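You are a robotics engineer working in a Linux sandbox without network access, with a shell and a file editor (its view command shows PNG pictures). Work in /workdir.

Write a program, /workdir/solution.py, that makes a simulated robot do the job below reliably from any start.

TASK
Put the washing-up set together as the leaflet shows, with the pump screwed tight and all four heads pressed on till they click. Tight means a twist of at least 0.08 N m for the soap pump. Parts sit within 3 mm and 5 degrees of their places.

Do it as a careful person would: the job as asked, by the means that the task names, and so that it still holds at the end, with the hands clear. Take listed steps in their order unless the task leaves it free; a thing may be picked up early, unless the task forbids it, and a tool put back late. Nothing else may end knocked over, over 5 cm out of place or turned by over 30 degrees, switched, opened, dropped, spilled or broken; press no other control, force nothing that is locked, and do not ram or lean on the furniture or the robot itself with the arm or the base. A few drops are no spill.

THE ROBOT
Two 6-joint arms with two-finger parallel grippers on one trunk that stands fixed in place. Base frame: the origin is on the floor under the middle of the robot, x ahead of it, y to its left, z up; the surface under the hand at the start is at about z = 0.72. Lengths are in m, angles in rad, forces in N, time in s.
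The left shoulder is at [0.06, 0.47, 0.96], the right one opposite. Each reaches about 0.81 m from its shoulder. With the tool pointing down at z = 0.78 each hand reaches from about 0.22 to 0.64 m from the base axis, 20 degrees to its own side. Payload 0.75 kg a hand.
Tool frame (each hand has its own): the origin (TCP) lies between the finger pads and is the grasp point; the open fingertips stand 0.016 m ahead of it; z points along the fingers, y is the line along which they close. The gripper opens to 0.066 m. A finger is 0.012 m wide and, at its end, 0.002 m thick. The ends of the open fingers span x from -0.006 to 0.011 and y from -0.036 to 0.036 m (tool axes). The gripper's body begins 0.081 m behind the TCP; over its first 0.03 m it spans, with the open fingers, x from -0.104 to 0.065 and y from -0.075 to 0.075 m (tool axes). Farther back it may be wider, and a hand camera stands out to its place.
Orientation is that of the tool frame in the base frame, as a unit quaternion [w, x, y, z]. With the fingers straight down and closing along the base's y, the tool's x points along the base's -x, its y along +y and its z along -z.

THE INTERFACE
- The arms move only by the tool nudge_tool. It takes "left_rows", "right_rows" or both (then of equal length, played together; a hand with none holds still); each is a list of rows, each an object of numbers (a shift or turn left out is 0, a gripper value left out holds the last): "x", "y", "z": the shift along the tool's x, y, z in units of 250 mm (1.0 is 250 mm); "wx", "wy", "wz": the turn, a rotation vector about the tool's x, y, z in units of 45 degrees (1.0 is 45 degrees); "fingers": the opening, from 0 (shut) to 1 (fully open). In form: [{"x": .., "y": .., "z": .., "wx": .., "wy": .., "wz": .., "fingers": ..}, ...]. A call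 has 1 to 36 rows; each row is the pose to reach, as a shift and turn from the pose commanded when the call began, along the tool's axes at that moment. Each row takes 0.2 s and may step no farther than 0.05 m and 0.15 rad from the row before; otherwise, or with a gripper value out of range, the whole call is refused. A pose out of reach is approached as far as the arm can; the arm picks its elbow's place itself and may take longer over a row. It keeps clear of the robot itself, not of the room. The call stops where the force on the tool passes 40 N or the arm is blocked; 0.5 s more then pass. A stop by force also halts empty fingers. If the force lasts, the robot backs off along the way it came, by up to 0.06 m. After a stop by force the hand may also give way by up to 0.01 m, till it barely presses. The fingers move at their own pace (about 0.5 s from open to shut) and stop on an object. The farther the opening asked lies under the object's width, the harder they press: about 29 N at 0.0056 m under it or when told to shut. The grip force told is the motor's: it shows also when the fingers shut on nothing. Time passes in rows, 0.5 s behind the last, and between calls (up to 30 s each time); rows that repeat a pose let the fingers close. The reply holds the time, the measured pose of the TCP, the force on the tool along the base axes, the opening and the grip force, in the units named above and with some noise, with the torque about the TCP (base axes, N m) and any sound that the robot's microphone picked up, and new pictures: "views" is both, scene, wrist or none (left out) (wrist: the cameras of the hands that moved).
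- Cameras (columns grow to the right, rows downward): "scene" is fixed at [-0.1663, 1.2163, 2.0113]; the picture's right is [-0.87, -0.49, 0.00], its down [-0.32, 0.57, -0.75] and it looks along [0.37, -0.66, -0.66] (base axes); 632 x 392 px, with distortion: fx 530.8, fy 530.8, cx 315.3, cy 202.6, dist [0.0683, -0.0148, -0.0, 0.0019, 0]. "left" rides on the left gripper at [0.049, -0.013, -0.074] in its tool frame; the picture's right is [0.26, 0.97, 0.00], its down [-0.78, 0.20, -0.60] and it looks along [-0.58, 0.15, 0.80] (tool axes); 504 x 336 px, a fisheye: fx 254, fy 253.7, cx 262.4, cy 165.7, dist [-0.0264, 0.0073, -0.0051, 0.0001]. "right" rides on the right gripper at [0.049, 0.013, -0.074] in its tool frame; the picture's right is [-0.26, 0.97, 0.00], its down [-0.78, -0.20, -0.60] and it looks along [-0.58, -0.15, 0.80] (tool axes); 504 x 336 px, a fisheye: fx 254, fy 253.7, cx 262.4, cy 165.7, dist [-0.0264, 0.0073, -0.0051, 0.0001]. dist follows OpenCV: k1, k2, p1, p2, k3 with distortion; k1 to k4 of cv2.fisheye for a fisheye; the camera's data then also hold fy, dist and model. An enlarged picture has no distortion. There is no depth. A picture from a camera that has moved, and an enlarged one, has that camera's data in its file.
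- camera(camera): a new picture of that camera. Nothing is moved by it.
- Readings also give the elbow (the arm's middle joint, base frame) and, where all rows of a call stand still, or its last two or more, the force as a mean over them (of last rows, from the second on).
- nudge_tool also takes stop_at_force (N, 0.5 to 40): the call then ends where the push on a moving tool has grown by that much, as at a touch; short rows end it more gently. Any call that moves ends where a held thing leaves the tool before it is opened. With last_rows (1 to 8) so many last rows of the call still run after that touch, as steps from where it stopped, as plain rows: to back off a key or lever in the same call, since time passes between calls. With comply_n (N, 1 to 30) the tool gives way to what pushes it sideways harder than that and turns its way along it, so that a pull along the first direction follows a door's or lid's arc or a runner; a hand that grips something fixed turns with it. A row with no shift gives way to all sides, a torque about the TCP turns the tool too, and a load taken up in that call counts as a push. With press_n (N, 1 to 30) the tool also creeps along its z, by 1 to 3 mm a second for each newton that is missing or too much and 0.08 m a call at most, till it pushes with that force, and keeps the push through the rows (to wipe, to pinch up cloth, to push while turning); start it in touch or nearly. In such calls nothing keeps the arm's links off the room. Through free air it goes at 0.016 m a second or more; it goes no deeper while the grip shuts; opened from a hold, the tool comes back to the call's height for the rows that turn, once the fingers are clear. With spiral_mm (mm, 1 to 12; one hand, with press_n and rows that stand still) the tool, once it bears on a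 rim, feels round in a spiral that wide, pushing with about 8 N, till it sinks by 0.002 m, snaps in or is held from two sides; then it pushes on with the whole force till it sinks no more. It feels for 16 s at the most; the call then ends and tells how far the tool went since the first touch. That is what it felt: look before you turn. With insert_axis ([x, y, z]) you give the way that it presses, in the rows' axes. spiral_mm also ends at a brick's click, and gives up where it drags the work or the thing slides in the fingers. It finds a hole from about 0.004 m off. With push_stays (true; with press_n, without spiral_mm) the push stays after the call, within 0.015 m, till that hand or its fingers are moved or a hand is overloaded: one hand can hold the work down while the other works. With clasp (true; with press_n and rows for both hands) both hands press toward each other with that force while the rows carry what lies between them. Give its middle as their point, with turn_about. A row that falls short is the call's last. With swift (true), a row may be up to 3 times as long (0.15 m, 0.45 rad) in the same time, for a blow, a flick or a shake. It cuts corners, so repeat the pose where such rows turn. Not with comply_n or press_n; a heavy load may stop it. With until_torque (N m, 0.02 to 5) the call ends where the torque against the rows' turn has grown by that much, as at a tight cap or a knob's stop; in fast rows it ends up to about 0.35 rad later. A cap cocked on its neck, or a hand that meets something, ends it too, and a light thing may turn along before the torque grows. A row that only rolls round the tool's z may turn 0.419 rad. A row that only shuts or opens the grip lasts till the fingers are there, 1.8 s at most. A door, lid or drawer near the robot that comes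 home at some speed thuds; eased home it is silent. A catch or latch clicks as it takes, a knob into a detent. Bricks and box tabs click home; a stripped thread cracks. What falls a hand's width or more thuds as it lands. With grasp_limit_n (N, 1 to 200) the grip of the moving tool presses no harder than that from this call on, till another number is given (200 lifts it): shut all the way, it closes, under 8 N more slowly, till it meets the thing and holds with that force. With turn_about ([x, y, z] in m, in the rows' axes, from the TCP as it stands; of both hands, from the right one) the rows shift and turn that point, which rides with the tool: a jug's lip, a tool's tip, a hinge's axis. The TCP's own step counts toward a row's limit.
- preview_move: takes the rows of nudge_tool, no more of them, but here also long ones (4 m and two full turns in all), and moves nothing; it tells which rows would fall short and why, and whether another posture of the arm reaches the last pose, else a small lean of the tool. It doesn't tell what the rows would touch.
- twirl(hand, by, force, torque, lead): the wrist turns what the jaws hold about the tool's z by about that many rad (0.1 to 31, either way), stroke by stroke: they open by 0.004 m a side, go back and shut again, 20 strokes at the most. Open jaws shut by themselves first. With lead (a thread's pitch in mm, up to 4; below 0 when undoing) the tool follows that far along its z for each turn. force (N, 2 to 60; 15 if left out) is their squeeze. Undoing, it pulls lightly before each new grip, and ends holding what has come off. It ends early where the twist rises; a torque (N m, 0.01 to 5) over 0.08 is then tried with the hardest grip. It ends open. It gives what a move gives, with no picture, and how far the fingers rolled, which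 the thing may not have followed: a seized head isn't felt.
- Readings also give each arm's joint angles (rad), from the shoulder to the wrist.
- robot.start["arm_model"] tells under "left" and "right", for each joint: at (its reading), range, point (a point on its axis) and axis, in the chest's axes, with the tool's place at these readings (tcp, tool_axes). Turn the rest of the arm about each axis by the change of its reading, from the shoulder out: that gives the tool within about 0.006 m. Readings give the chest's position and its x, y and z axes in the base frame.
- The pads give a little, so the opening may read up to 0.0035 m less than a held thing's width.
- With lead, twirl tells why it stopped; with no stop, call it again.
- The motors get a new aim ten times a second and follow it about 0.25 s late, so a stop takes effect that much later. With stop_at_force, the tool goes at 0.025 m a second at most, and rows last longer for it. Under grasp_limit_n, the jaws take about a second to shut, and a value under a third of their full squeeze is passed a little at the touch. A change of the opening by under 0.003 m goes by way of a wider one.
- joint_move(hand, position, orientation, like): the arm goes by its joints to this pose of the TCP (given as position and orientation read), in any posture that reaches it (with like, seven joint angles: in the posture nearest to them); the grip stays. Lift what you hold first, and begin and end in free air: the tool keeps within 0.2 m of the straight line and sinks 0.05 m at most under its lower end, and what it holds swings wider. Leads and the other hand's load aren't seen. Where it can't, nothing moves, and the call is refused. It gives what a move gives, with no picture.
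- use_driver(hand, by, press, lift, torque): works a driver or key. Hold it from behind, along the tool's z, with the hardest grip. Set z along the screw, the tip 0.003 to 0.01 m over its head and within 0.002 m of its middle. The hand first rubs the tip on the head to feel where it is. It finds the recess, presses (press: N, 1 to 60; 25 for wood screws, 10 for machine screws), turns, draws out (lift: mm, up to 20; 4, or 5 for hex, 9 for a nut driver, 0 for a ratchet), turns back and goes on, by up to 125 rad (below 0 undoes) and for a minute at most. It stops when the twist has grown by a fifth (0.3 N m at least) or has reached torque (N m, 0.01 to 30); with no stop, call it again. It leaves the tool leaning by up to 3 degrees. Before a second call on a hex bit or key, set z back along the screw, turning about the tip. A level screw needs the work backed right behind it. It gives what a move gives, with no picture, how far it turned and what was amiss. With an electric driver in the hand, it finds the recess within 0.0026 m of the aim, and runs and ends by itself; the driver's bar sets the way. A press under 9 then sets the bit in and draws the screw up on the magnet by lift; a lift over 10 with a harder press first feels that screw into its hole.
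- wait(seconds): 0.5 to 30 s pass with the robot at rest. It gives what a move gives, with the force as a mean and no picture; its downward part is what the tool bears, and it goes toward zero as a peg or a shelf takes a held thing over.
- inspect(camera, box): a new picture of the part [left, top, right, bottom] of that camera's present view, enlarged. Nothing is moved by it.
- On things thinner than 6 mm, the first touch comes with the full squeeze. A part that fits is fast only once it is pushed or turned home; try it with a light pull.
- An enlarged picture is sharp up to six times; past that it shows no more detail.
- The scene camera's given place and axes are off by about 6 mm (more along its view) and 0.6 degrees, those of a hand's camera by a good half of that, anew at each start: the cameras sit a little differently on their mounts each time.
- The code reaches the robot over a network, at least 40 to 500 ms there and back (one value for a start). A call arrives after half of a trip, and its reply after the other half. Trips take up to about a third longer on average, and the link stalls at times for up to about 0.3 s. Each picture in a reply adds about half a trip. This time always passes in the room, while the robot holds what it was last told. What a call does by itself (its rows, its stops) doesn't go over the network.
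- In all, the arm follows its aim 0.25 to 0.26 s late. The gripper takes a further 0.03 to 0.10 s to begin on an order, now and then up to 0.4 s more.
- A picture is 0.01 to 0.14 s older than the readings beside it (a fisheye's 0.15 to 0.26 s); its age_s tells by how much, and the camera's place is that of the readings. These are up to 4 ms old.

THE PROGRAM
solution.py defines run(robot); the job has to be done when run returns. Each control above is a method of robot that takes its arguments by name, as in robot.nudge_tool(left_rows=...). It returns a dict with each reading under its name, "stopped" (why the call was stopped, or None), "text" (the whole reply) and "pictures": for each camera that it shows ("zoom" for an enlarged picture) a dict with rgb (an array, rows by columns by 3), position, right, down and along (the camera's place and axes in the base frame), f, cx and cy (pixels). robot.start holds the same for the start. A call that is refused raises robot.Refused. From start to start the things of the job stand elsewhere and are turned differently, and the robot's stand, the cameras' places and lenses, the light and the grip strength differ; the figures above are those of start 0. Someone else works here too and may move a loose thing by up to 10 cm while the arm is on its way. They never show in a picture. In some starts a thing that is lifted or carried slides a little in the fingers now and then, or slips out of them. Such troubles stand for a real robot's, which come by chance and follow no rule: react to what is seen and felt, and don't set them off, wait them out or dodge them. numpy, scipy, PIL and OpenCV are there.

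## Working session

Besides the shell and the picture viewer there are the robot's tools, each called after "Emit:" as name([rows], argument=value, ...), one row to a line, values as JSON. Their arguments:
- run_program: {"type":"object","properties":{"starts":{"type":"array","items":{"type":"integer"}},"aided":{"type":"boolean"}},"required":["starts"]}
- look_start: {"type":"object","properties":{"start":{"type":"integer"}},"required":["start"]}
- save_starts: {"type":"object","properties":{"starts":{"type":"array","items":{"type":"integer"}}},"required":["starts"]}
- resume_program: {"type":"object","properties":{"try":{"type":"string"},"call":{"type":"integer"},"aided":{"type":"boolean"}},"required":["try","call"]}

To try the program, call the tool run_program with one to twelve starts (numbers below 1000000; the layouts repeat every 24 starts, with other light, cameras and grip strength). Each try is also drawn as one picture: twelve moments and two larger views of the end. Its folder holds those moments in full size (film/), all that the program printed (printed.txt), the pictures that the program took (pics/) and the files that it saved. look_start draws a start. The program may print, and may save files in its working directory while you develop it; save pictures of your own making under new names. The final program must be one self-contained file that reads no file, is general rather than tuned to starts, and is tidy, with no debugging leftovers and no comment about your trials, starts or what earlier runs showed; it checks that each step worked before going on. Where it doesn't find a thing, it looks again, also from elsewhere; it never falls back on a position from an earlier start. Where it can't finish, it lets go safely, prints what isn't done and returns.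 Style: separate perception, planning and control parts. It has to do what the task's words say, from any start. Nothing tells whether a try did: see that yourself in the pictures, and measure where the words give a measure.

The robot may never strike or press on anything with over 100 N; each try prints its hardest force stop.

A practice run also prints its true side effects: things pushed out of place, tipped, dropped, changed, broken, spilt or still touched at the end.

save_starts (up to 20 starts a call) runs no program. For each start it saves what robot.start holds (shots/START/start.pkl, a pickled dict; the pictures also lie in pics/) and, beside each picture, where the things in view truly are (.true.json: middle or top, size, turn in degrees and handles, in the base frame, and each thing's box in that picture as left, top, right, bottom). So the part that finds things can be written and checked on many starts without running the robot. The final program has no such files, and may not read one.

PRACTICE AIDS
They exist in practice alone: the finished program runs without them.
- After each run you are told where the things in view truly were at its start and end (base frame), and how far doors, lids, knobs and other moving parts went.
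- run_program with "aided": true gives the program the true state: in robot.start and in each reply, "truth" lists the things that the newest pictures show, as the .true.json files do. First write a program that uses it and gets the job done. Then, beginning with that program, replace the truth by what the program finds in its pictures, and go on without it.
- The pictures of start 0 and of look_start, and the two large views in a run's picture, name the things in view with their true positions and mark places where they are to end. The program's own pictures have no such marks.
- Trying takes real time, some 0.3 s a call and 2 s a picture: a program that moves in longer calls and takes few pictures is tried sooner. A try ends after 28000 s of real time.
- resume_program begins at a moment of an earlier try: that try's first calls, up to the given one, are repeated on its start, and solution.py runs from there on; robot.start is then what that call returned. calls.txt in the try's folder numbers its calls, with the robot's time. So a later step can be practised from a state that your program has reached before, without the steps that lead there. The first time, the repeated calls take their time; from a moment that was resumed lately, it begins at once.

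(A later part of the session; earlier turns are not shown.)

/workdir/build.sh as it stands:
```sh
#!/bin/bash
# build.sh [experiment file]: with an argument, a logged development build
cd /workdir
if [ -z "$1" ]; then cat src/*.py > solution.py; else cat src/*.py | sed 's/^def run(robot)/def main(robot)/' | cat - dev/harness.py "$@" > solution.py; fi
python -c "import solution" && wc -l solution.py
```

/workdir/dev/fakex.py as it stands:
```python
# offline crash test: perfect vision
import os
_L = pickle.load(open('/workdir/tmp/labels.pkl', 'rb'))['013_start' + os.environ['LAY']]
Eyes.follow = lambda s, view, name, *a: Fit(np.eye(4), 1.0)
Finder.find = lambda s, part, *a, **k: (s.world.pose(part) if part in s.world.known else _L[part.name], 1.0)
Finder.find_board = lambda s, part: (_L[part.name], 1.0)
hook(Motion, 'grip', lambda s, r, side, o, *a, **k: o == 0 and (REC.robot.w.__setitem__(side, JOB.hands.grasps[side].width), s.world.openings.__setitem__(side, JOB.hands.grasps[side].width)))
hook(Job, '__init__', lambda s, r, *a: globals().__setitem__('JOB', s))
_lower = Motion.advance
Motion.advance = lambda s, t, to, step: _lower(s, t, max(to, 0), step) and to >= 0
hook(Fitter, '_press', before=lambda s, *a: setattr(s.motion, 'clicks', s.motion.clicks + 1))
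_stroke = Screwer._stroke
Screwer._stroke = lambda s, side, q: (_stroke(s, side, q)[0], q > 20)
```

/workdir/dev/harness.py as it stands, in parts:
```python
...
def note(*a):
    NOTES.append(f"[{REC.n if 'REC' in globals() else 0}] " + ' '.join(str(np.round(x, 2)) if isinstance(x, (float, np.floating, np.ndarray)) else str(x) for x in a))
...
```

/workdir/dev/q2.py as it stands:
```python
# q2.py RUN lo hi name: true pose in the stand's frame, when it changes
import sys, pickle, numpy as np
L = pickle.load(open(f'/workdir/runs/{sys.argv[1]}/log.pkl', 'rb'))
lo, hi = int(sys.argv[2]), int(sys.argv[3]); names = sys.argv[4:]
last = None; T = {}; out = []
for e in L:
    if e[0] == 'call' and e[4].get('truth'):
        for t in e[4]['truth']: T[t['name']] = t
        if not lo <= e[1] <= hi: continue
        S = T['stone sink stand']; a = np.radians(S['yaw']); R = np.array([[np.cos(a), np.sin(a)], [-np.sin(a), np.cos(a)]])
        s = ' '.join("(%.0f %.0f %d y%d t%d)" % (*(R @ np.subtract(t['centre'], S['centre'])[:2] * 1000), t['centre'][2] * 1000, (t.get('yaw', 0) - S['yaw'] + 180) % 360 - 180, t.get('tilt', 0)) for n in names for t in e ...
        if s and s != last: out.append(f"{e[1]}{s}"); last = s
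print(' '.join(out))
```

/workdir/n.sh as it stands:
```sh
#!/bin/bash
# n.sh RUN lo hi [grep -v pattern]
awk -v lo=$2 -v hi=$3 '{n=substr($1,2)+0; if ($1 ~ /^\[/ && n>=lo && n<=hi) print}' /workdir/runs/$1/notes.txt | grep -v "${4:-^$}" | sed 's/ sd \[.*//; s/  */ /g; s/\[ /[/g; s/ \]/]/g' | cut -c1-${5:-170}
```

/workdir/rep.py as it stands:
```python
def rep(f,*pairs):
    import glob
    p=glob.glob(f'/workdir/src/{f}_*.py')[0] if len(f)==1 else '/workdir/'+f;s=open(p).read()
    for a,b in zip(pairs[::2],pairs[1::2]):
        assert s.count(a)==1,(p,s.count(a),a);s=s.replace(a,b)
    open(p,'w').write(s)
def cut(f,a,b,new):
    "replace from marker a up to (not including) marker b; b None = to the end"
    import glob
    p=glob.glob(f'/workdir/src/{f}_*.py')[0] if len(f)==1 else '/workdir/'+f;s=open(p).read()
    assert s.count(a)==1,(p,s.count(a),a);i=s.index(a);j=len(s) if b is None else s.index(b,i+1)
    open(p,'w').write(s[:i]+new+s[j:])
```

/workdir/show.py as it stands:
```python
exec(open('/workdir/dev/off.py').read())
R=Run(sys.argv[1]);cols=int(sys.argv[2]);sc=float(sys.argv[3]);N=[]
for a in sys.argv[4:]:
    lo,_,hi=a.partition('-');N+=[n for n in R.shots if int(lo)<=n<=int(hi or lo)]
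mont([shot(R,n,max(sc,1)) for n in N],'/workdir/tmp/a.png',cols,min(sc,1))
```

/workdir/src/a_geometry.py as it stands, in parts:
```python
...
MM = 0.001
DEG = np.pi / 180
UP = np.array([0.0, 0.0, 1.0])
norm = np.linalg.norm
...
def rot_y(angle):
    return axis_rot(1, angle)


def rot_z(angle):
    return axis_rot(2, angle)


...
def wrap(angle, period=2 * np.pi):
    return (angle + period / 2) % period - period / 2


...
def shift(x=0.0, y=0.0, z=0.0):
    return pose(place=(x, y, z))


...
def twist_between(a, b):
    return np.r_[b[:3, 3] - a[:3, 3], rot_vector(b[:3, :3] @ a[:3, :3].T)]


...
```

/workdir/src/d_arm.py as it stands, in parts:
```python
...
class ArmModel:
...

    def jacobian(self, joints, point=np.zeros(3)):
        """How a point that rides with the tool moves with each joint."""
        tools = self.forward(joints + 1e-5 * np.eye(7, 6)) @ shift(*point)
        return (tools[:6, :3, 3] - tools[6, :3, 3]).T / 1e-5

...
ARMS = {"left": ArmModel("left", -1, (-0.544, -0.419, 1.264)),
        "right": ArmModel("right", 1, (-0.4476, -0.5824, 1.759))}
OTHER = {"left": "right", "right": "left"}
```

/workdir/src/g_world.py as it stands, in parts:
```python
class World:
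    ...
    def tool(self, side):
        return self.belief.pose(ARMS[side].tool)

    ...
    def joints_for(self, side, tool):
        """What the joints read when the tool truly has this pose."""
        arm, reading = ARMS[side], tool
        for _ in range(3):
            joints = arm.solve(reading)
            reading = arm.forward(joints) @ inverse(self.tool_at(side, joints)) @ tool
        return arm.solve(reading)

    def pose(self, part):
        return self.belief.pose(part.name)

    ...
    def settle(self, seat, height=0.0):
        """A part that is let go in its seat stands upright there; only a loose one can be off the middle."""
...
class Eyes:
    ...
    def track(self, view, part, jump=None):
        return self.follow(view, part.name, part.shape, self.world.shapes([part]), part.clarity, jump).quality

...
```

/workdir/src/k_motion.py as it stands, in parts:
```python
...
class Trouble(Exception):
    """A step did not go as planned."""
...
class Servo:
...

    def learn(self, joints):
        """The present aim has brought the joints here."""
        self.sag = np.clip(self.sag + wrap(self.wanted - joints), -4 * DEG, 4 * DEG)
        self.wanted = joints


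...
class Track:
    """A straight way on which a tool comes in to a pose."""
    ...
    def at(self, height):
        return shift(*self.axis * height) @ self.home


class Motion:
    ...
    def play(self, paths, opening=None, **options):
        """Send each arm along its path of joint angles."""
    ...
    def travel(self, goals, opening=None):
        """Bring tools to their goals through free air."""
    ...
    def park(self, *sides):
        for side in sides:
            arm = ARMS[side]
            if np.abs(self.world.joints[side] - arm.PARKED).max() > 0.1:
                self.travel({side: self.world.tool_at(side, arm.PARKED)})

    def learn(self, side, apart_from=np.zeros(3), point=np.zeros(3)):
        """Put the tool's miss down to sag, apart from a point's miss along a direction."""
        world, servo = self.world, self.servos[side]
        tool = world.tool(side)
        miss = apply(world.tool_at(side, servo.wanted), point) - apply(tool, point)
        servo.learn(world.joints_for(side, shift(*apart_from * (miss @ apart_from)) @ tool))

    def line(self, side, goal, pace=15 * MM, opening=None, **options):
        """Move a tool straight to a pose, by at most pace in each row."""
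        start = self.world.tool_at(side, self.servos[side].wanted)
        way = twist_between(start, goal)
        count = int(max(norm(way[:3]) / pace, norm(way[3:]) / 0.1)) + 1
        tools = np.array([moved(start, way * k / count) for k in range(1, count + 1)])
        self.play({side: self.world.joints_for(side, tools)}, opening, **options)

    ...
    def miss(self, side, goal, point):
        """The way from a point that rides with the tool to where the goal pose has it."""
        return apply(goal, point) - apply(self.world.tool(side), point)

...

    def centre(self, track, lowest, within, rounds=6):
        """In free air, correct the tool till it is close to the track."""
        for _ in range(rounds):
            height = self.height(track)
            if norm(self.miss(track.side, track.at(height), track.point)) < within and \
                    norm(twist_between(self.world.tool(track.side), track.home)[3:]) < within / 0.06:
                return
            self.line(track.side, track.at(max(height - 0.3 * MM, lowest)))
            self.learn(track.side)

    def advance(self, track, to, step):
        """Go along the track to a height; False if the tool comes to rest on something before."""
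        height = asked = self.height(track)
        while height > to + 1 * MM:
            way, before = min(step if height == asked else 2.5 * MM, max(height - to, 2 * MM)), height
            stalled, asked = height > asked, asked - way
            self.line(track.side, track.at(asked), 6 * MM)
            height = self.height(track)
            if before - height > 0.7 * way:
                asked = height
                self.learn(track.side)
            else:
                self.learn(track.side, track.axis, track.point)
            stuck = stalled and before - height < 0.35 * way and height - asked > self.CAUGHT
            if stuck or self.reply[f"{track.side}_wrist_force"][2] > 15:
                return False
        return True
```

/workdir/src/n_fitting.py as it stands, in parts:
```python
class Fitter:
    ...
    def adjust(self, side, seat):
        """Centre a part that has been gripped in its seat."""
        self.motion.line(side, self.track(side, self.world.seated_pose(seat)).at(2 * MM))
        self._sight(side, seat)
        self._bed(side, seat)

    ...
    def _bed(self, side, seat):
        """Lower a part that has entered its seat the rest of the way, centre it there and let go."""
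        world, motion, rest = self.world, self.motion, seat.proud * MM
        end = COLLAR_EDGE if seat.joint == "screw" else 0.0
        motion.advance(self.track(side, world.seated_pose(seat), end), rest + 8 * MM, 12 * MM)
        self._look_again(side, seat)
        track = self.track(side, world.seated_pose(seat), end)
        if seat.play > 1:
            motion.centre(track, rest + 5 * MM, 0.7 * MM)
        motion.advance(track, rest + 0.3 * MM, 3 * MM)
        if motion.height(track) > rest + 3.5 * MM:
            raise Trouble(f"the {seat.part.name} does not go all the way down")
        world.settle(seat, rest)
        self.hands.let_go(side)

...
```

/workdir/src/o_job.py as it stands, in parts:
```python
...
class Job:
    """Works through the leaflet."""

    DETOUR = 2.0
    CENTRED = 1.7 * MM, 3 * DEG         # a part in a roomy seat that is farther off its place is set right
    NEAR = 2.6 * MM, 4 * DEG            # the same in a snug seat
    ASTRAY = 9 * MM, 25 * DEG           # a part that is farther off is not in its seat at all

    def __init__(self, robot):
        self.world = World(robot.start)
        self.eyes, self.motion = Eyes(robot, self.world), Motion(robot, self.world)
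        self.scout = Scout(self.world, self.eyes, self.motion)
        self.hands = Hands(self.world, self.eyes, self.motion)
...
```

Emit:
run_program(starts=[3], aided=true)

```text
start 3: the program ran to its end; ended at 77 s after 54 calls; force stops 0; side effects: none; picture: runs/030_start3/film.png
truly, at the start (base frame, m): stone sink stand middle [0.547, -0.008, 0.748], turned -54.0 degrees; white sponge holder middle [0.714, 0.305, 0.758], turned -45.0 degrees; green divider middle [0.443, 0.225, 0.768], turned -90.0 degrees; green divider middle [0.502, 0.225, 0.768], turned -90.0 degrees; green soap dispenser middle [0.293, 0.174, 0.77], turned -110.0 degrees; pink sponge block middle [0.326, 0.266, 0.743], turned 84.0 degrees; blue scouring block middle [0.343, 0.419, 0.734], turned 15.0 degrees; teal tipped brush handle middle [0.645, -0.385, 0.784], turned -90.0 degrees; orange tipped brush handle middle [0.645, -0.225, 0.784], turned -90.0 degrees; purple tipped brush handle middle [0.645, -0.305, 0.784], turned -90.0 degrees; soap pump middle [0.414, 0.333, 0.743], turned 120.0 degrees; pump head middle [0.548, 0.462, 0.73], turned 70.0 degrees; teal bottle brush head middle [0.381, -0.135, 0.755], turned 5.0 degrees; orange pot brush head middle [0.466, -0.299, 0.754], turned 111.0 degrees; purple sponge head middle [0.395, -0.249, 0.753], turned 129.0 degrees; beech drying board middle [0.55, 0.295, 0.749], turned -90.0 degrees
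truly, at the end (base frame, m): stone sink stand middle [0.547, -0.008, 0.748], turned -54.0 degrees; white sponge holder middle [0.714, 0.305, 0.758], turned -45.0 degrees; green divider middle [0.443, 0.225, 0.768], turned -90.0 degrees; green divider middle [0.502, 0.225, 0.768], turned -90.0 degrees; green soap dispenser middle [0.293, 0.174, 0.77], turned -110.0 degrees; pink sponge block middle [0.326, 0.266, 0.743], turned 84.0 degrees; blue scouring block middle [0.343, 0.419, 0.734], turned 15.0 degrees; teal tipped brush handle middle [0.645, -0.385, 0.784], turned -90.0 degrees; orange tipped brush handle middle [0.645, -0.225, 0.784], turned -90.0 degrees; purple tipped brush handle middle [0.645, -0.305, 0.784], turned -90.0 degrees; soap pump middle [0.414, 0.333, 0.743], turned 120.0 degrees; pump head middle [0.548, 0.462, 0.73], turned 70.0 degrees; teal bottle brush head middle [0.381, -0.135, 0.755], turned 5.0 degrees; orange pot brush head middle [0.466, -0.299, 0.754], turned 111.0 degrees; purple sponge head middle [0.395, -0.249, 0.753], turned 129.0 degrees; walnut drying board middle [0.55, -0.305, 0.737], turned -90.0 degrees
calls 54 real 36 in calls 35 cpu 1
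```

```bash
cd /workdir && ./n.sh 030_start3 0 200 | cut -c1-120
```

```text
[3] in off [-0.05 -0.11 0.24 -0.13 -0.37 -0.03] q [0.05 -0.21 0.33 0.13 0.12 0.04] p [0.2 0.2 -1.7]
[4] in off [-0.05 -0.42 0.8 -0.13 -0.51 -0.03] q [0.05 -0.21 0.33 0.13 0.01 0.04] p [0.4 0.4 -1.8]
[5] in off [-0.05 -0.74 0.96 -0.13 -0.58 -0.03] q [0.05 -0.21 0.73 0.13 -0.16 0.04] p [-0.3 -0.2 -3.7]
[6] in off [-0.05 -1.05 0.77 -0.13 -0.59 -0.02] q [0.05 -0.21 1.48 0.13 -0.39 0.04] p [-1.1 -2. -7.4]
[7] in off [-0.04 -1.36 0.62 -0.13 -0.54 -0.02] q [0.05 -0.21 2.16 0.13 -0.68 0.04] p [-2.4 -3.5 -10.8]
[8] in off [-0.04 -1.66 1.05 -0.13 -0.77 -0.02] q [0.05 -0.21 2.28 0.13 -0.68 0.04] p [-2.7 -3.9 -11.4]
[9] in off [-0.04 -1.56 0.84 -0.13 -0.72 -0.02] q [0.05 -0.61 3.02 0.13 -0.97 0.04] p [-3.8 -5.6 -11.7]
[10] in off [-0.04 -1.57 0.73 -0.13 -0.6 -0.01] q [0.05 -0.9 3.65 0.13 -1.31 0.04] p [-4.7 -6.5 -12.5]
[11] in off [-0.04 -1.7 0.85 -0.13 -0.77 -0.01] q [0.05 -1.07 4.05 0.13 -1.37 0.04] p [-5. -7.3 -11.9]
[12] in off [-0.04 -1.65 0.85 -0.13 -0.65 -0.01] q [0.05 -1.41 4.57 0.13 -1.71 0.04] p [-5.6 -8.1 -12.6]
[13] in off [-0.03 -1.48 0.56 -0.13 -0.47 -0.01] q [0.05 -1.87 5.37 0.13 -2.11 0.04] p [-6.8 -9.9 -12.]
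[14] in off [-0.03 -1.66 0.79 -0.13 -0.63 -0.] q [0.05 -1.99 5.66 0.13 -2.17 0.04] p [-7. -10.3 -12.]
[15] in off [-0.03 -1.77 1. -0.13 -0.73 -0.] q [0.05 -2.16 5.94 0.13 -2.28 0.04] p [-7.3 -10.9 -11.9]
[16] in off [-0.03 -1.66 0.87 -0.13 -0.71 0.] q [0.05 -2.56 6.57 0.13 -2.51 0.04] p [-8.3 -12. -11.5]
[17] in3 off [-0.03 -1.83 1.08 -0.13 -0.75 0.01] q [0.05 -2.67 6.86 0.13 -2.69 0.04] p [-8.8 -12.7 -12.]
[18] in3 off [-0.02 -1.82 1.28 -0.13 -0.84 0.01] q [0.05 -2.96 7.15 0.13 -2.8 0.04] p [-9.3 -13.6 -11.5]
[19] in3 off [-0.02 -1.7 1.08 -0.13 -0.88 0.01] q [0.05 -3.36 7.84 0.13 -2.97 0.04] p [-10.3 -15.2 -11.]
[20] in3 off [-0.02 -1.46 0.64 -0.13 -0.68 0.01] q [0.05 -3.88 8.75 0.13 -3.37 0.04] p [-11.3 -16.7 -11.3]
[21] in3 off [-0.02 -1.63 0.83 -0.13 -0.65 0.02] q [0.05 -3.99 9.04 0.13 -3.6 0.04] p [-11.6 -17.2 -11.6]
[22] in3 off [-0.02 -1.73 1.07 -0.13 -0.73 0.02] q [0.05 -4.16 9.27 0.13 -3.72 0.04] p [-12.2 -18. -11.3]
[23] in3 off [-0.02 -1.6 0.86 -0.13 -0.64 0.02] q [0.05 -4.57 9.96 0.13 -4. 0.04] p [-12.8 -19.1 -11.1]
[24] in3 off [-0.01 -1.47 0.75 -0.13 -0.67 0.02] q [0.05 -4.97 10.53 0.13 -4.18 0.04] p [-14.2 -20.8 -11.1]
[25] in3 off [-0.01 -1.74 1.1 -0.13 -0.86 0.03] q [0.05 -4.97 10.64 0.13 -4.18 0.04] p [-14.3 -20.9 -10.8]
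[26] in3 off [-0.01 -1.66 0.92 -0.13 -0.65 0.03] q [0.05 -5.31 11.27 0.13 -4.58 0.04] p [-15.1 -22.1 -11.6]
[27] j5 off [-0.01 -1.6 0.87 -0.13 -0.65 0.23] q [0.05 -5.37 11.33 0.13 -4.58 0.04] p [-15.1 -22.1 -11.4]
[28] j5 off [-0.01 -1.49 0.64 -0.13 -0.25 0.09] q [0.05 -5.48 11.56 0.13 -4.98 0.38] p [-14.9 -21.8 -11.1]
[29] j5 off [-0.01 -1.26 0.46 -0.13 -0.13 0.29] q [0.05 -5.71 11.73 0.13 -5.09 0.38] p [-14.9 -22.3 -10.9]
[30] j5 off [-0.01 -1.26 0.46 -0.13 -0.13 0.49] q [0.05 -5.71 11.73 0.13 -5.09 0.38] p [-15. -22.4 -10.7]
[31] j5 off [-0.01 -1.26 0.35 -0.24 -0.13 0.51] q [0.05 -5.71 11.85 0.24 -5.09 0.55] p [-15.4 -22.2 -10.5]
[32] j5 off [-0.01 -1.2 0.35 -0.13 -0.13 0.43] q [0.05 -5.77 11.85 0.13 -5.09 0.84] p [-15.3 -22.4 -10.4]
[33] j5 off [0.1 -1.2 0.12 -0.24 -0.13 0.51] q [-0.06 -5.77 12.08 0.24 -5.09 0.95] p [-15.8 -22.7 -10.7]
[34] j5 off [0.1 -1.2 0.12 -0.24 -0.13 0.71] q [-0.06 -5.77 12.08 0.24 -5.09 0.95] p [-15.6 -22.9 -10.6]
[35] j5 off [0.1 -1.09 0.12 -0.24 -0.25 0.4] q [-0.06 -5.88 12.08 0.24 -4.98 1.47] p [-15.8 -23.2 -10.3]
[36] j5 off [0.1 -1.09 0.12 -0.24 -0.25 0.54] q [-0.06 -5.88 12.08 0.24 -4.98 1.53] p [-15.8 -23.4 -10.1]
[37] j5 off [0.1 -1.09 0.12 -0.13 -0.36 0.51] q [-0.06 -5.88 12.08 0.13 -4.86 1.75] p [-15.7 -23.9 -9.8]
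[38] j5 off [0.1 -1.09 0.24 -0.24 -0.42 0.54] q [-0.06 -5.88 11.96 0.24 -4.81 1.93] p [-16. -23.6 -9.5]
[39] j5 off [0.1 -0.97 0.24 -0.24 -0.42 0.74] q [-0.06 -6. 11.96 0.24 -4.81 1.93] p [-15.9 -23.6 -9.2]
[40] j5 off [0.1 -0.97 0.24 -0.13 -0.42 -0.09] q [-0.06 -6. 11.96 0.13 -4.81 2.96] p [-15.7 -23.6 -8.9]
[41] j4x4 off [0.1 -0.97 0.35 -0.13 -0.22 -0.09] q [-0.06 -6. 11.85 0.13 -4.81 2.96] p [-15.6 -23.5 -8.4]
[42] j4x4 off [0.1 -0.97 0.35 -0.13 -0.13 -0.09] q [-0.06 -6. 11.85 0.13 -4.69 2.96] p [-15.5 -23.6 -8.]
[43] j4x4 off [0.1 -0.97 0.46 -0.13 -0.05 -0.09] q [-0.06 -6. 11.73 0.13 -4.58 2.96] p [-15.8 -24. -7.7]
[44] j4x4 off [0.1 -0.86 0.46 -0.13 0.04 -0.09] q [-0.06 -6.11 11.73 0.13 -4.46 2.96] p [-15.6 -23.9 -7.4]
[45] j4x4 off [0.1 -0.86 0.46 -0.13 -0.22 -0.09] q [-0.06 -6.11 11.73 0.13 -4. 2.96] p [-16.9 -25.5 -7.2]
[46] j4x4 off [0.1 -0.86 0.46 -0.13 -0.02 -0.09] q [-0.06 -6.11 11.73 0.13 -4. 2.96] p [-16.9 -25.4 -7.]
[47] j4x4 off [0.1 -0.86 0.46 -0.13 0.18 -0.09] q [-0.06 -6.11 11.73 0.13 -4. 2.96] p [-17. -25.5 -6.9]
[48] j4x4 off [0.1 -0.8 0.46 -0.13 -0.25 -0.09] q [-0.06 -6.17 11.73 0.13 -3.37 2.96] p [-17.8 -26.8 -6.4]
[49] j4x4 off [0.1 -0.8 0.24 -0.13 -0.05 -0.09] q [-0.06 -6.17 11.96 0.13 -3.37 2.96] p [-18.6 -27.7 -7.3]
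[50] j4x4 off [0.1 -0.8 -0.05 -0.13 0.26 -0.09] q [-0.06 -6.17 12.25 0.13 -3.49 2.96] p [-19. -28.5 -8.3]
[51] j4x4 off [0.1 -0.69 -0.05 -0.13 0.46 -0.09] q [-0.06 -6.28 12.25 0.13 -3.49 2.96] p [-19. -28.6 -8.1]
[52] j4x4 off [0.1 -0.69 0.12 -0.13 -0.14 -0.09] q [-0.06 -6.28 12.08 0.13 -2.69 2.96] p [-20.2 -30. -6.7]
[53] j4x4 off [0.1 -0.69 0.12 -0.13 -0.05 -0.09] q [-0.06 -6.28 12.08 0.13 -2.57 2.96] p [-20.2 -30. -6.4]
[54] j4x4 off [0.1 -0.69 0.12 -0.13 0.15 -0.09] q [-0.06 -6.28 12.08 0.13 -2.57 2.96] p [-20.2 -30. -6.2]
```

```bash
cd /workdir && cat > dev/x8.py <<'EOF'
def main(robot):
    job = Job(robot); w, m = job.world, job.motion
    for side, yaw, place in (('right', 0.9, (0.36, 0.0, 0.93)), ('left', -0.9, (0.33, 0.05, 0.93))):
        arm = ARMS[side]; sv = m.servos[side]
        m.park(OTHER[side])
        T = pose(rot_z(yaw) @ rot_y(np.pi), place); tr = Track(side, T, UP, np.array([0, 0, 0.08]))
        m.travel({side: T})
        for gain, rev, keep, rows in ((1, 6, 0, 1), (.5, 6, 0, 1), (.25, 6, 0, 1), (.5, 2, 0, 1), (.5, 1, 0, 1), (.25, 2, 0, 1), (.5, 2, 1, 1), (.5, 6, 1, 1), (.5, 2, 0, 3)):
            E = []
            for rep in range(4):
                sv.REVERSAL_GAIN = 6
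                m.line(side, tr.at(0.03)); m.learn(side); m.advance(tr, 0.004, 0.012)
                sv.REVERSAL_GAIN = rev
                for k in range(7):
                    goal = shift(*m.miss(side, T, tr.point)) @ w.tool(side) if keep else T
                    m.play({side: [w.joints_for(side, goal)] * rows})
                    old = sv.sag; m.learn(side); sv.sag = old + gain * (sv.sag - old)
                    E.append(m.miss(side, T, tr.point) / MM)
            E = np.array(E); r = norm(E[:, :2], axis=1)
            note('RES', side, gain, rev, keep, rows, 'rms', np.sqrt((r ** 2).mean()), 'p<1', (r < 1).mean(), 'z', E[:, 2].mean(), E[:, 2].std(), r.reshape(4, 7).min(1))
EOF
./build.sh dev/hooks.py dev/x8.py
```

```text
2875 solution.py
```

Emit:
run_program(starts=[3], aided=true)

```text
start 3: the program ran to its end; ended at 994 s after 797 calls; force stops 0; side effects: none; picture: runs/031_start3/film.png
truly, at the start (base frame, m): stone sink stand middle [0.547, -0.008, 0.748], turned -54.0 degrees; white sponge holder middle [0.714, 0.305, 0.758], turned -45.0 degrees; green divider middle [0.443, 0.225, 0.768], turned -90.0 degrees; green divider middle [0.502, 0.225, 0.768], turned -90.0 degrees; green soap dispenser middle [0.293, 0.174, 0.77], turned -110.0 degrees; pink sponge block middle [0.326, 0.266, 0.743], turned 84.0 degrees; blue scouring block middle [0.343, 0.419, 0.734], turned 15.0 degrees; teal tipped brush handle middle [0.645, -0.385, 0.784], turned -90.0 degrees; orange tipped brush handle middle [0.645, -0.225, 0.784], turned -90.0 degrees; purple tipped brush handle middle [0.645, -0.305, 0.784], turned -90.0 degrees; soap pump middle [0.414, 0.333, 0.743], turned 120.0 degrees; pump head middle [0.548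, 0.462, 0.73], turned 70.0 degrees; teal bottle brush head middle [0.381, -0.135, 0.755], turned 5.0 degrees; orange pot brush head middle [0.466, -0.299, 0.754], turned 111.0 degrees; purple sponge head middle [0.395, -0.249, 0.753], turned 129.0 degrees; beech drying board middle [0.55, 0.295, 0.749], turned -90.0 degrees
truly, at the end (base frame, m): stone sink stand middle [0.547, -0.008, 0.748], turned -54.0 degrees; white sponge holder middle [0.714, 0.305, 0.758], turned -45.0 degrees; green divider middle [0.443, 0.225, 0.768], turned -90.0 degrees; green divider middle [0.502, 0.225, 0.768], turned -90.0 degrees; green soap dispenser middle [0.293, 0.174, 0.77], turned -110.0 degrees; pink sponge block middle [0.326, 0.266, 0.743], turned 84.0 degrees; blue scouring block middle [0.343, 0.419, 0.734], turned 15.0 degrees; teal tipped brush handle middle [0.645, -0.385, 0.784], turned -90.0 degrees; orange tipped brush handle middle [0.645, -0.225, 0.784], turned -90.0 degrees; purple tipped brush handle middle [0.645, -0.305, 0.784], turned -90.0 degrees; soap pump middle [0.414, 0.333, 0.743], turned 120.0 degrees; pump head middle [0.548, 0.462, 0.73], turned 70.0 degrees; teal bottle brush head middle [0.381, -0.135, 0.755], turned 5.0 degrees; orange pot brush head middle [0.466, -0.299, 0.754], turned 111.0 degrees; purple sponge head middle [0.395, -0.249, 0.753], turned 129.0 degrees; beech drying board middle [0.55, 0.295, 0.749], turned -90.0 degrees
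calls 797 real 465 in calls 459 cpu 5
```

```bash
cd /workdir && grep RES runs/031_start3/notes.txt
```

```text
[46] RES right 1 6 0 1 rms 1.42 p<1 0.39 z 0.07 2.0 [0.22 0.41 0.2  0.6 ]
[90] RES right 0.5 6 0 1 rms 1.3 p<1 0.54 z -0.3 1.51 [0.74 0.5  0.35 0.08]
[133] RES right 0.25 6 0 1 rms 0.93 p<1 0.64 z -0.66 1.5 [0.53 0.08 0.17 0.22]
[176] RES right 0.5 2 0 1 rms 1.08 p<1 0.57 z -0.76 2.05 [0.22 0.39 0.22 0.17]
[221] RES right 0.5 1 0 1 rms 1.39 p<1 0.43 z -0.65 2.7 [0.33 0.16 1.35 0.59]
[263] RES right 0.25 2 0 1 rms 1.17 p<1 0.46 z -0.83 1.51 [0.98 0.63 0.3  0.45]
[305] RES right 0.5 2 1 1 rms 1.24 p<1 0.36 z -0.16 2.0 [0.34 0.53 0.27 0.19]
[348] RES right 0.5 6 1 1 rms 1.2 p<1 0.57 z -0.45 1.97 [0.29 0.32 0.3  0.15]
[392] RES right 0.5 2 0 3 rms 1.24 p<1 0.61 z 0.1 2.14 [0.36 0.59 0.79 0.36]
[440] RES left 1 6 0 1 rms 0.98 p<1 0.68 z 0.3 1.62 [0.06 0.14 0.61 0.48]
[485] RES left 0.5 6 0 1 rms 1.05 p<1 0.61 z 0.34 0.7 [0.18 0.22 0.51 0.17]
[532] RES left 0.25 6 0 1 rms 0.78 p<1 0.82 z 0.41 1.04 [0.38 0.49 0.14 0.14]
[576] RES left 0.5 2 0 1 rms 1.17 p<1 0.5 z 0.5 1.33 [0.22 0.32 0.83 0.33]
[622] RES left 0.5 1 0 1 rms 1.13 p<1 0.54 z 0.78 1.64 [0.83 0.28 0.36 0.25]
[666] RES left 0.25 2 0 1 rms 0.96 p<1 0.68 z 0.6 1.2 [0.15 0.3  0.22 0.39]
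[709] RES left 0.5 2 1 1 rms 0.91 p<1 0.75 z 0.17 1.08 [0.57 0.06 0.12 0.08]
[752] RES left 0.5 6 1 1 rms 0.92 p<1 0.71 z 0.28 0.73 [0.22 0.37 0.42 0.25]
[797] RES left 0.5 2 0 3 rms 1.3 p<1 0.46 z 0.9 1.08 [0.28 0.32 0.32 0.18]
```

```bash
cd /workdir && python - <<'EOF'
from rep import *
rep('k','''    def learn(self, joints):
        """The present aim has brought the joints here."""
        self.sag = np.clip(self.sag + wrap(self.wanted - joints), -4 * DEG, 4 * DEG)
''','''    def learn(self, joints, share):
        """The present aim has brought the joints here; this share of the miss is put down to sag."""
        self.sag = np.clip(self.sag + share * wrap(self.wanted - joints), -4 * DEG, 4 * DEG)
''','point=np.zeros(3)):\n        """Put the tool','point=np.zeros(3), share=1.0):\n        """Put the tool',
'(miss @ apart_from)) @ tool))','(miss @ apart_from)) @ tool), share)')
cut('k','    def centre(','    def advance(','''    def centre(self, track, lowest, within, rounds=8):
        """In free air, correct the tool till it is close to the track. Each small move misses a little by chance."""
        for _ in range(rounds):
            height = self.height(track)
            turn = norm(twist_between(self.world.tool(track.side), track.home)[3:])
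            if norm(self.miss(track.side, track.at(height), track.point)) < within and turn < max(within / 0.06, 1 * DEG):
                return
            self.line(track.side, track.at(np.clip(height - 0.3 * MM, lowest, lowest + 1.5 * MM)))
            self.learn(track.side, share=0.35)

''')
cut('n','''        if seat.play > 1:
''','''        world.settle(seat, rest)''','''        if seat.roomy:
            motion.advance(track, 4 * MM, 4 * MM)
            motion.centre(track, 2.5 * MM, 0.7 * MM, 14)
        else:
            motion.centre(track, rest + 5 * MM, 1 * MM, 4 * (seat.play > 1))
            motion.advance(track, rest + 0.3 * MM, 3 * MM)
        if motion.height(track) > rest + (7 if seat.roomy else 3.5) * MM:
            raise Trouble(f"the {seat.part.name} does not go all the way down")
''')
rep('n','.at(2 * MM))','.at(3 * MM))\n        self.motion.learn(side)')
rep('o','CENTRED = 1.7 * MM','CENTRED = 1.9 * MM')
EOF
./n.sh 028_start13 70 84 "swing\|view\|line" 150; python dev/q2.py 028_start13 60 100 "soap pump" blue; ./n.sh 028_start17 314 345 "swing\|view\|line" 170; python dev/q2.py 028_start17 314 345 "soap pump"; python show.py 028_start13 4 .55 71-84; cp tmp/a.png tmp/b.png; python show.py 028_start17 4 .55 314-330; python -c "
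import cv2,numpy as np
a,b=cv2.imread('tmp/b.png'),cv2.imread('tmp/a.png');w=min(a.shape[1],b.shape[1]);cv2.imwrite('tmp/a.png',np.vstack([a[:278,:w],b[:278,:w]]))"
```

```text
[73] FIND blue block 2 0.86 [419 101 721] tilt 0 yaw 71 true-err [3. 4. 1.] tilt 0 yaw -110.0
[73] see l blue block q 0.97 sur 0.09 d [-0.05 -0.34 -0.04 -0.36 0.07 0.14]
[73] PLAN blue block aside 0.0 l p[0 0 72] a0 t0
[75] see l blue block q 0.98 sur 1.53 d [-0.01 0.69 -0.24 0.33 -0.14 -0.1]
[77] lower to 25.0 h 22.16 lat [1.57 -1.55 0.]
[81] lower to 0.0 h 0.88 lat [0.58 0.49 -0.]
[82] see l blue block q 0.97 sur 0.7 d [-0.2 -0.45 -0.39 0.13 -0.06 0.1]
[83] grip left 0.0 -> 27.9 26.6
60(123 194 735 y-177 t90) (95 126 762 y157 t0) 81(177 197 735 y-1 t90) (95 126 762 y157 t0) 82(202 199 736 y-150 t90) (95 126 762 y157 t0) 83(236 202 736 y-130 t90) (95 126 762 y157 t0) 84(236 202 736 y-130 t90) (95 125 779 y157 t0) 85(236 202 736 y-130 t90) (95 125 802 y157 t0) 88(236 202 736 y-130 t90) (483 2 791 y176 t1) 89(236 202 736 y-130 t90) (483 3 790 y176 t1) 90(236 202 736 y-130 t90) (485 1 782 y177 t0) 91(236 202 736 y-130 t90) (485 2 770 y176 t0) 92(236 202 736 y-130 t90) (486 1 767 y176 t0) 93(236 202 736 y-130 t90) (486 2 765 y176 t0) 94(236 202 736 y-130 t90) (487 2 763 y176 t0) 95(236 202 736 y-130 t90) (487 1 762 y177 t0) 97(236 202 736 y-130 t90) (486 1 762 y177 t0)
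[315] FIND pump 2 0.49 [684 407 745] tilt 89 yaw -48 true-err [6. -11. 1.] tilt 90 yaw -47.0
[315] see l pump q 0.81 sur 1.08 d [0.12 -0.23 -0.45 -1.14 1.16 -1.1]
[315] PLAN pump exact 2.2 l p[0 0 85] a40 t48
[317] see l pump q 0.65 sur 7.93 d [-0.73 -0.59 0.82 0.65 -0.9 0.86]
[318] lower to 35.54 h 36.21 lat [1.12 -0.16 0.83]
[321] lower to 0.0 h -0.25 lat [0.38 -0.13 0.23]
[322] see l pump q 0.76 sur 1.95 d [-0.11 -1.12 0.14 0.38 -0.16 -0.17]
[323] grip left 0.0 -> 29.5 32.6
[325] TEXT nudge_tool stopped in row 2 (left hand): the held thing left the tool; the commanded pose is now the measured one ['stopped in row 2 (left hand): the held thin
[325] TROUBLE a move ended early: stopped in row 2 (left hand): the held thing left the tool; the commanded pose is now the measured one
[326] grip left 39.0 -> 38.9 0.1
[328] STATE stand cpu 99 real 531
[332] FIND stand 2 0.64 [342 31 721] tilt 0 yaw -34 true-err [-0. -6. 2.] tilt 0 yaw -34.0
[332] see l stand q 0.85 sur 0.53 d [0.04 0.09 0.36 0. -0. 0.]
[340] FIND pump 4 0.59 [684 407 744] tilt 88 yaw -45 true-err [5. -11. 3.] tilt 88 yaw -43.0
[344] FIND pump 2 0.48 [684 408 743] tilt 88 yaw -44 true-err [5. -10. 3.] tilt 88 yaw -43.0
[344] see l pump q 0.79 sur 1.43 d [0.24 -0.24 -0.7 -1.05 1.54 -1.1]
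[344] PLAN pump exact 2.1 l p[0 0 85] a30 t56
314(52 447 745 y-13 t90) 323(52 447 744 y-13 t90) 324(52 447 744 y-10 t90) 325(55 447 743 y-9 t88)
```

View /workdir/tmp/a.png

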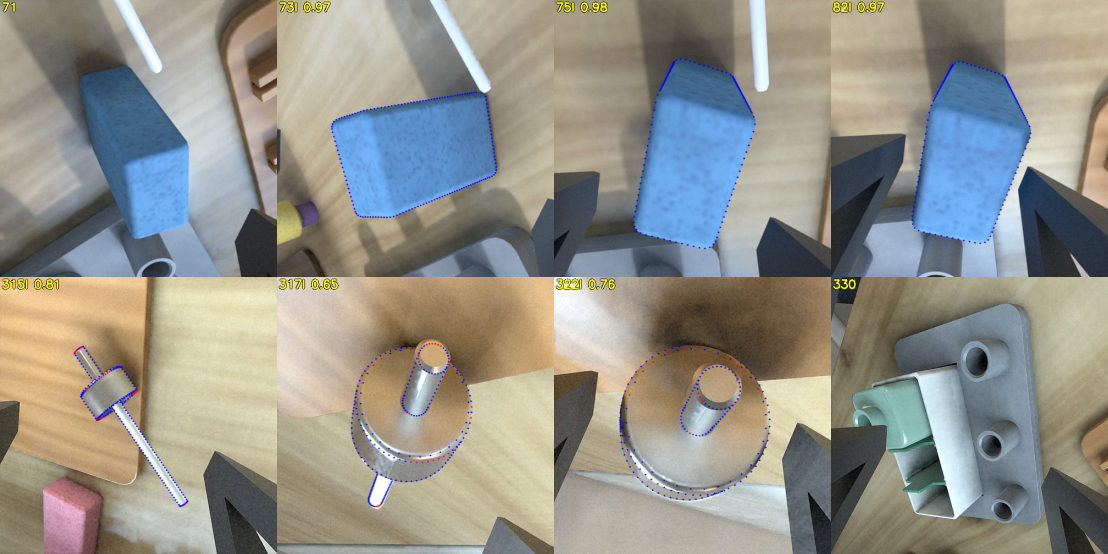

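```bash
cd /workdir && sed -i 's/^Eyes.follow = .*/Eyes.follow = lambda s, view, name, *a: Fit(np.eye(4), 1.0)/' dev/fakex.py && for L in 9 13 17; do export LAY=$L; ./build.sh dev/hooks.py dev/fakex.py dev/x6.py >/dev/null && python dev/fake.py $LAY 2>&1 | tail -4; done; cat dev/x6.py; ./build.sh dev/hooks.py dev/x6.py; free -m | head -2
```

```text
The blue block sits 2.6 mm and 0.1 degrees from its place.
The blue block sits 2.6 mm and 0.1 degrees from its place.
The washing-up set is put together.
calls 1571 real 134 in calls 0 cpu 155
The holder sits 3.2 mm and 0.3 degrees from its place.
The teal handle sits 5.2 mm and 0.0 degrees from its place.
The washing-up set is put together.
calls 1263 real 110 in calls 0 cpu 134
Trouble: the orange handle does not go all the way down.
The blue block sits 2.2 mm and 0.2 degrees from its place.
The washing-up set is put together.
calls 1611 real 118 in calls 1 cpu 149
hook(Job, 'finish', before=lambda s: save_state(s, 'end'))
2860 solution.py
               total        used        free      shared  buff/cache   available
Mem:            3984         396        3481          13         340        3588
```

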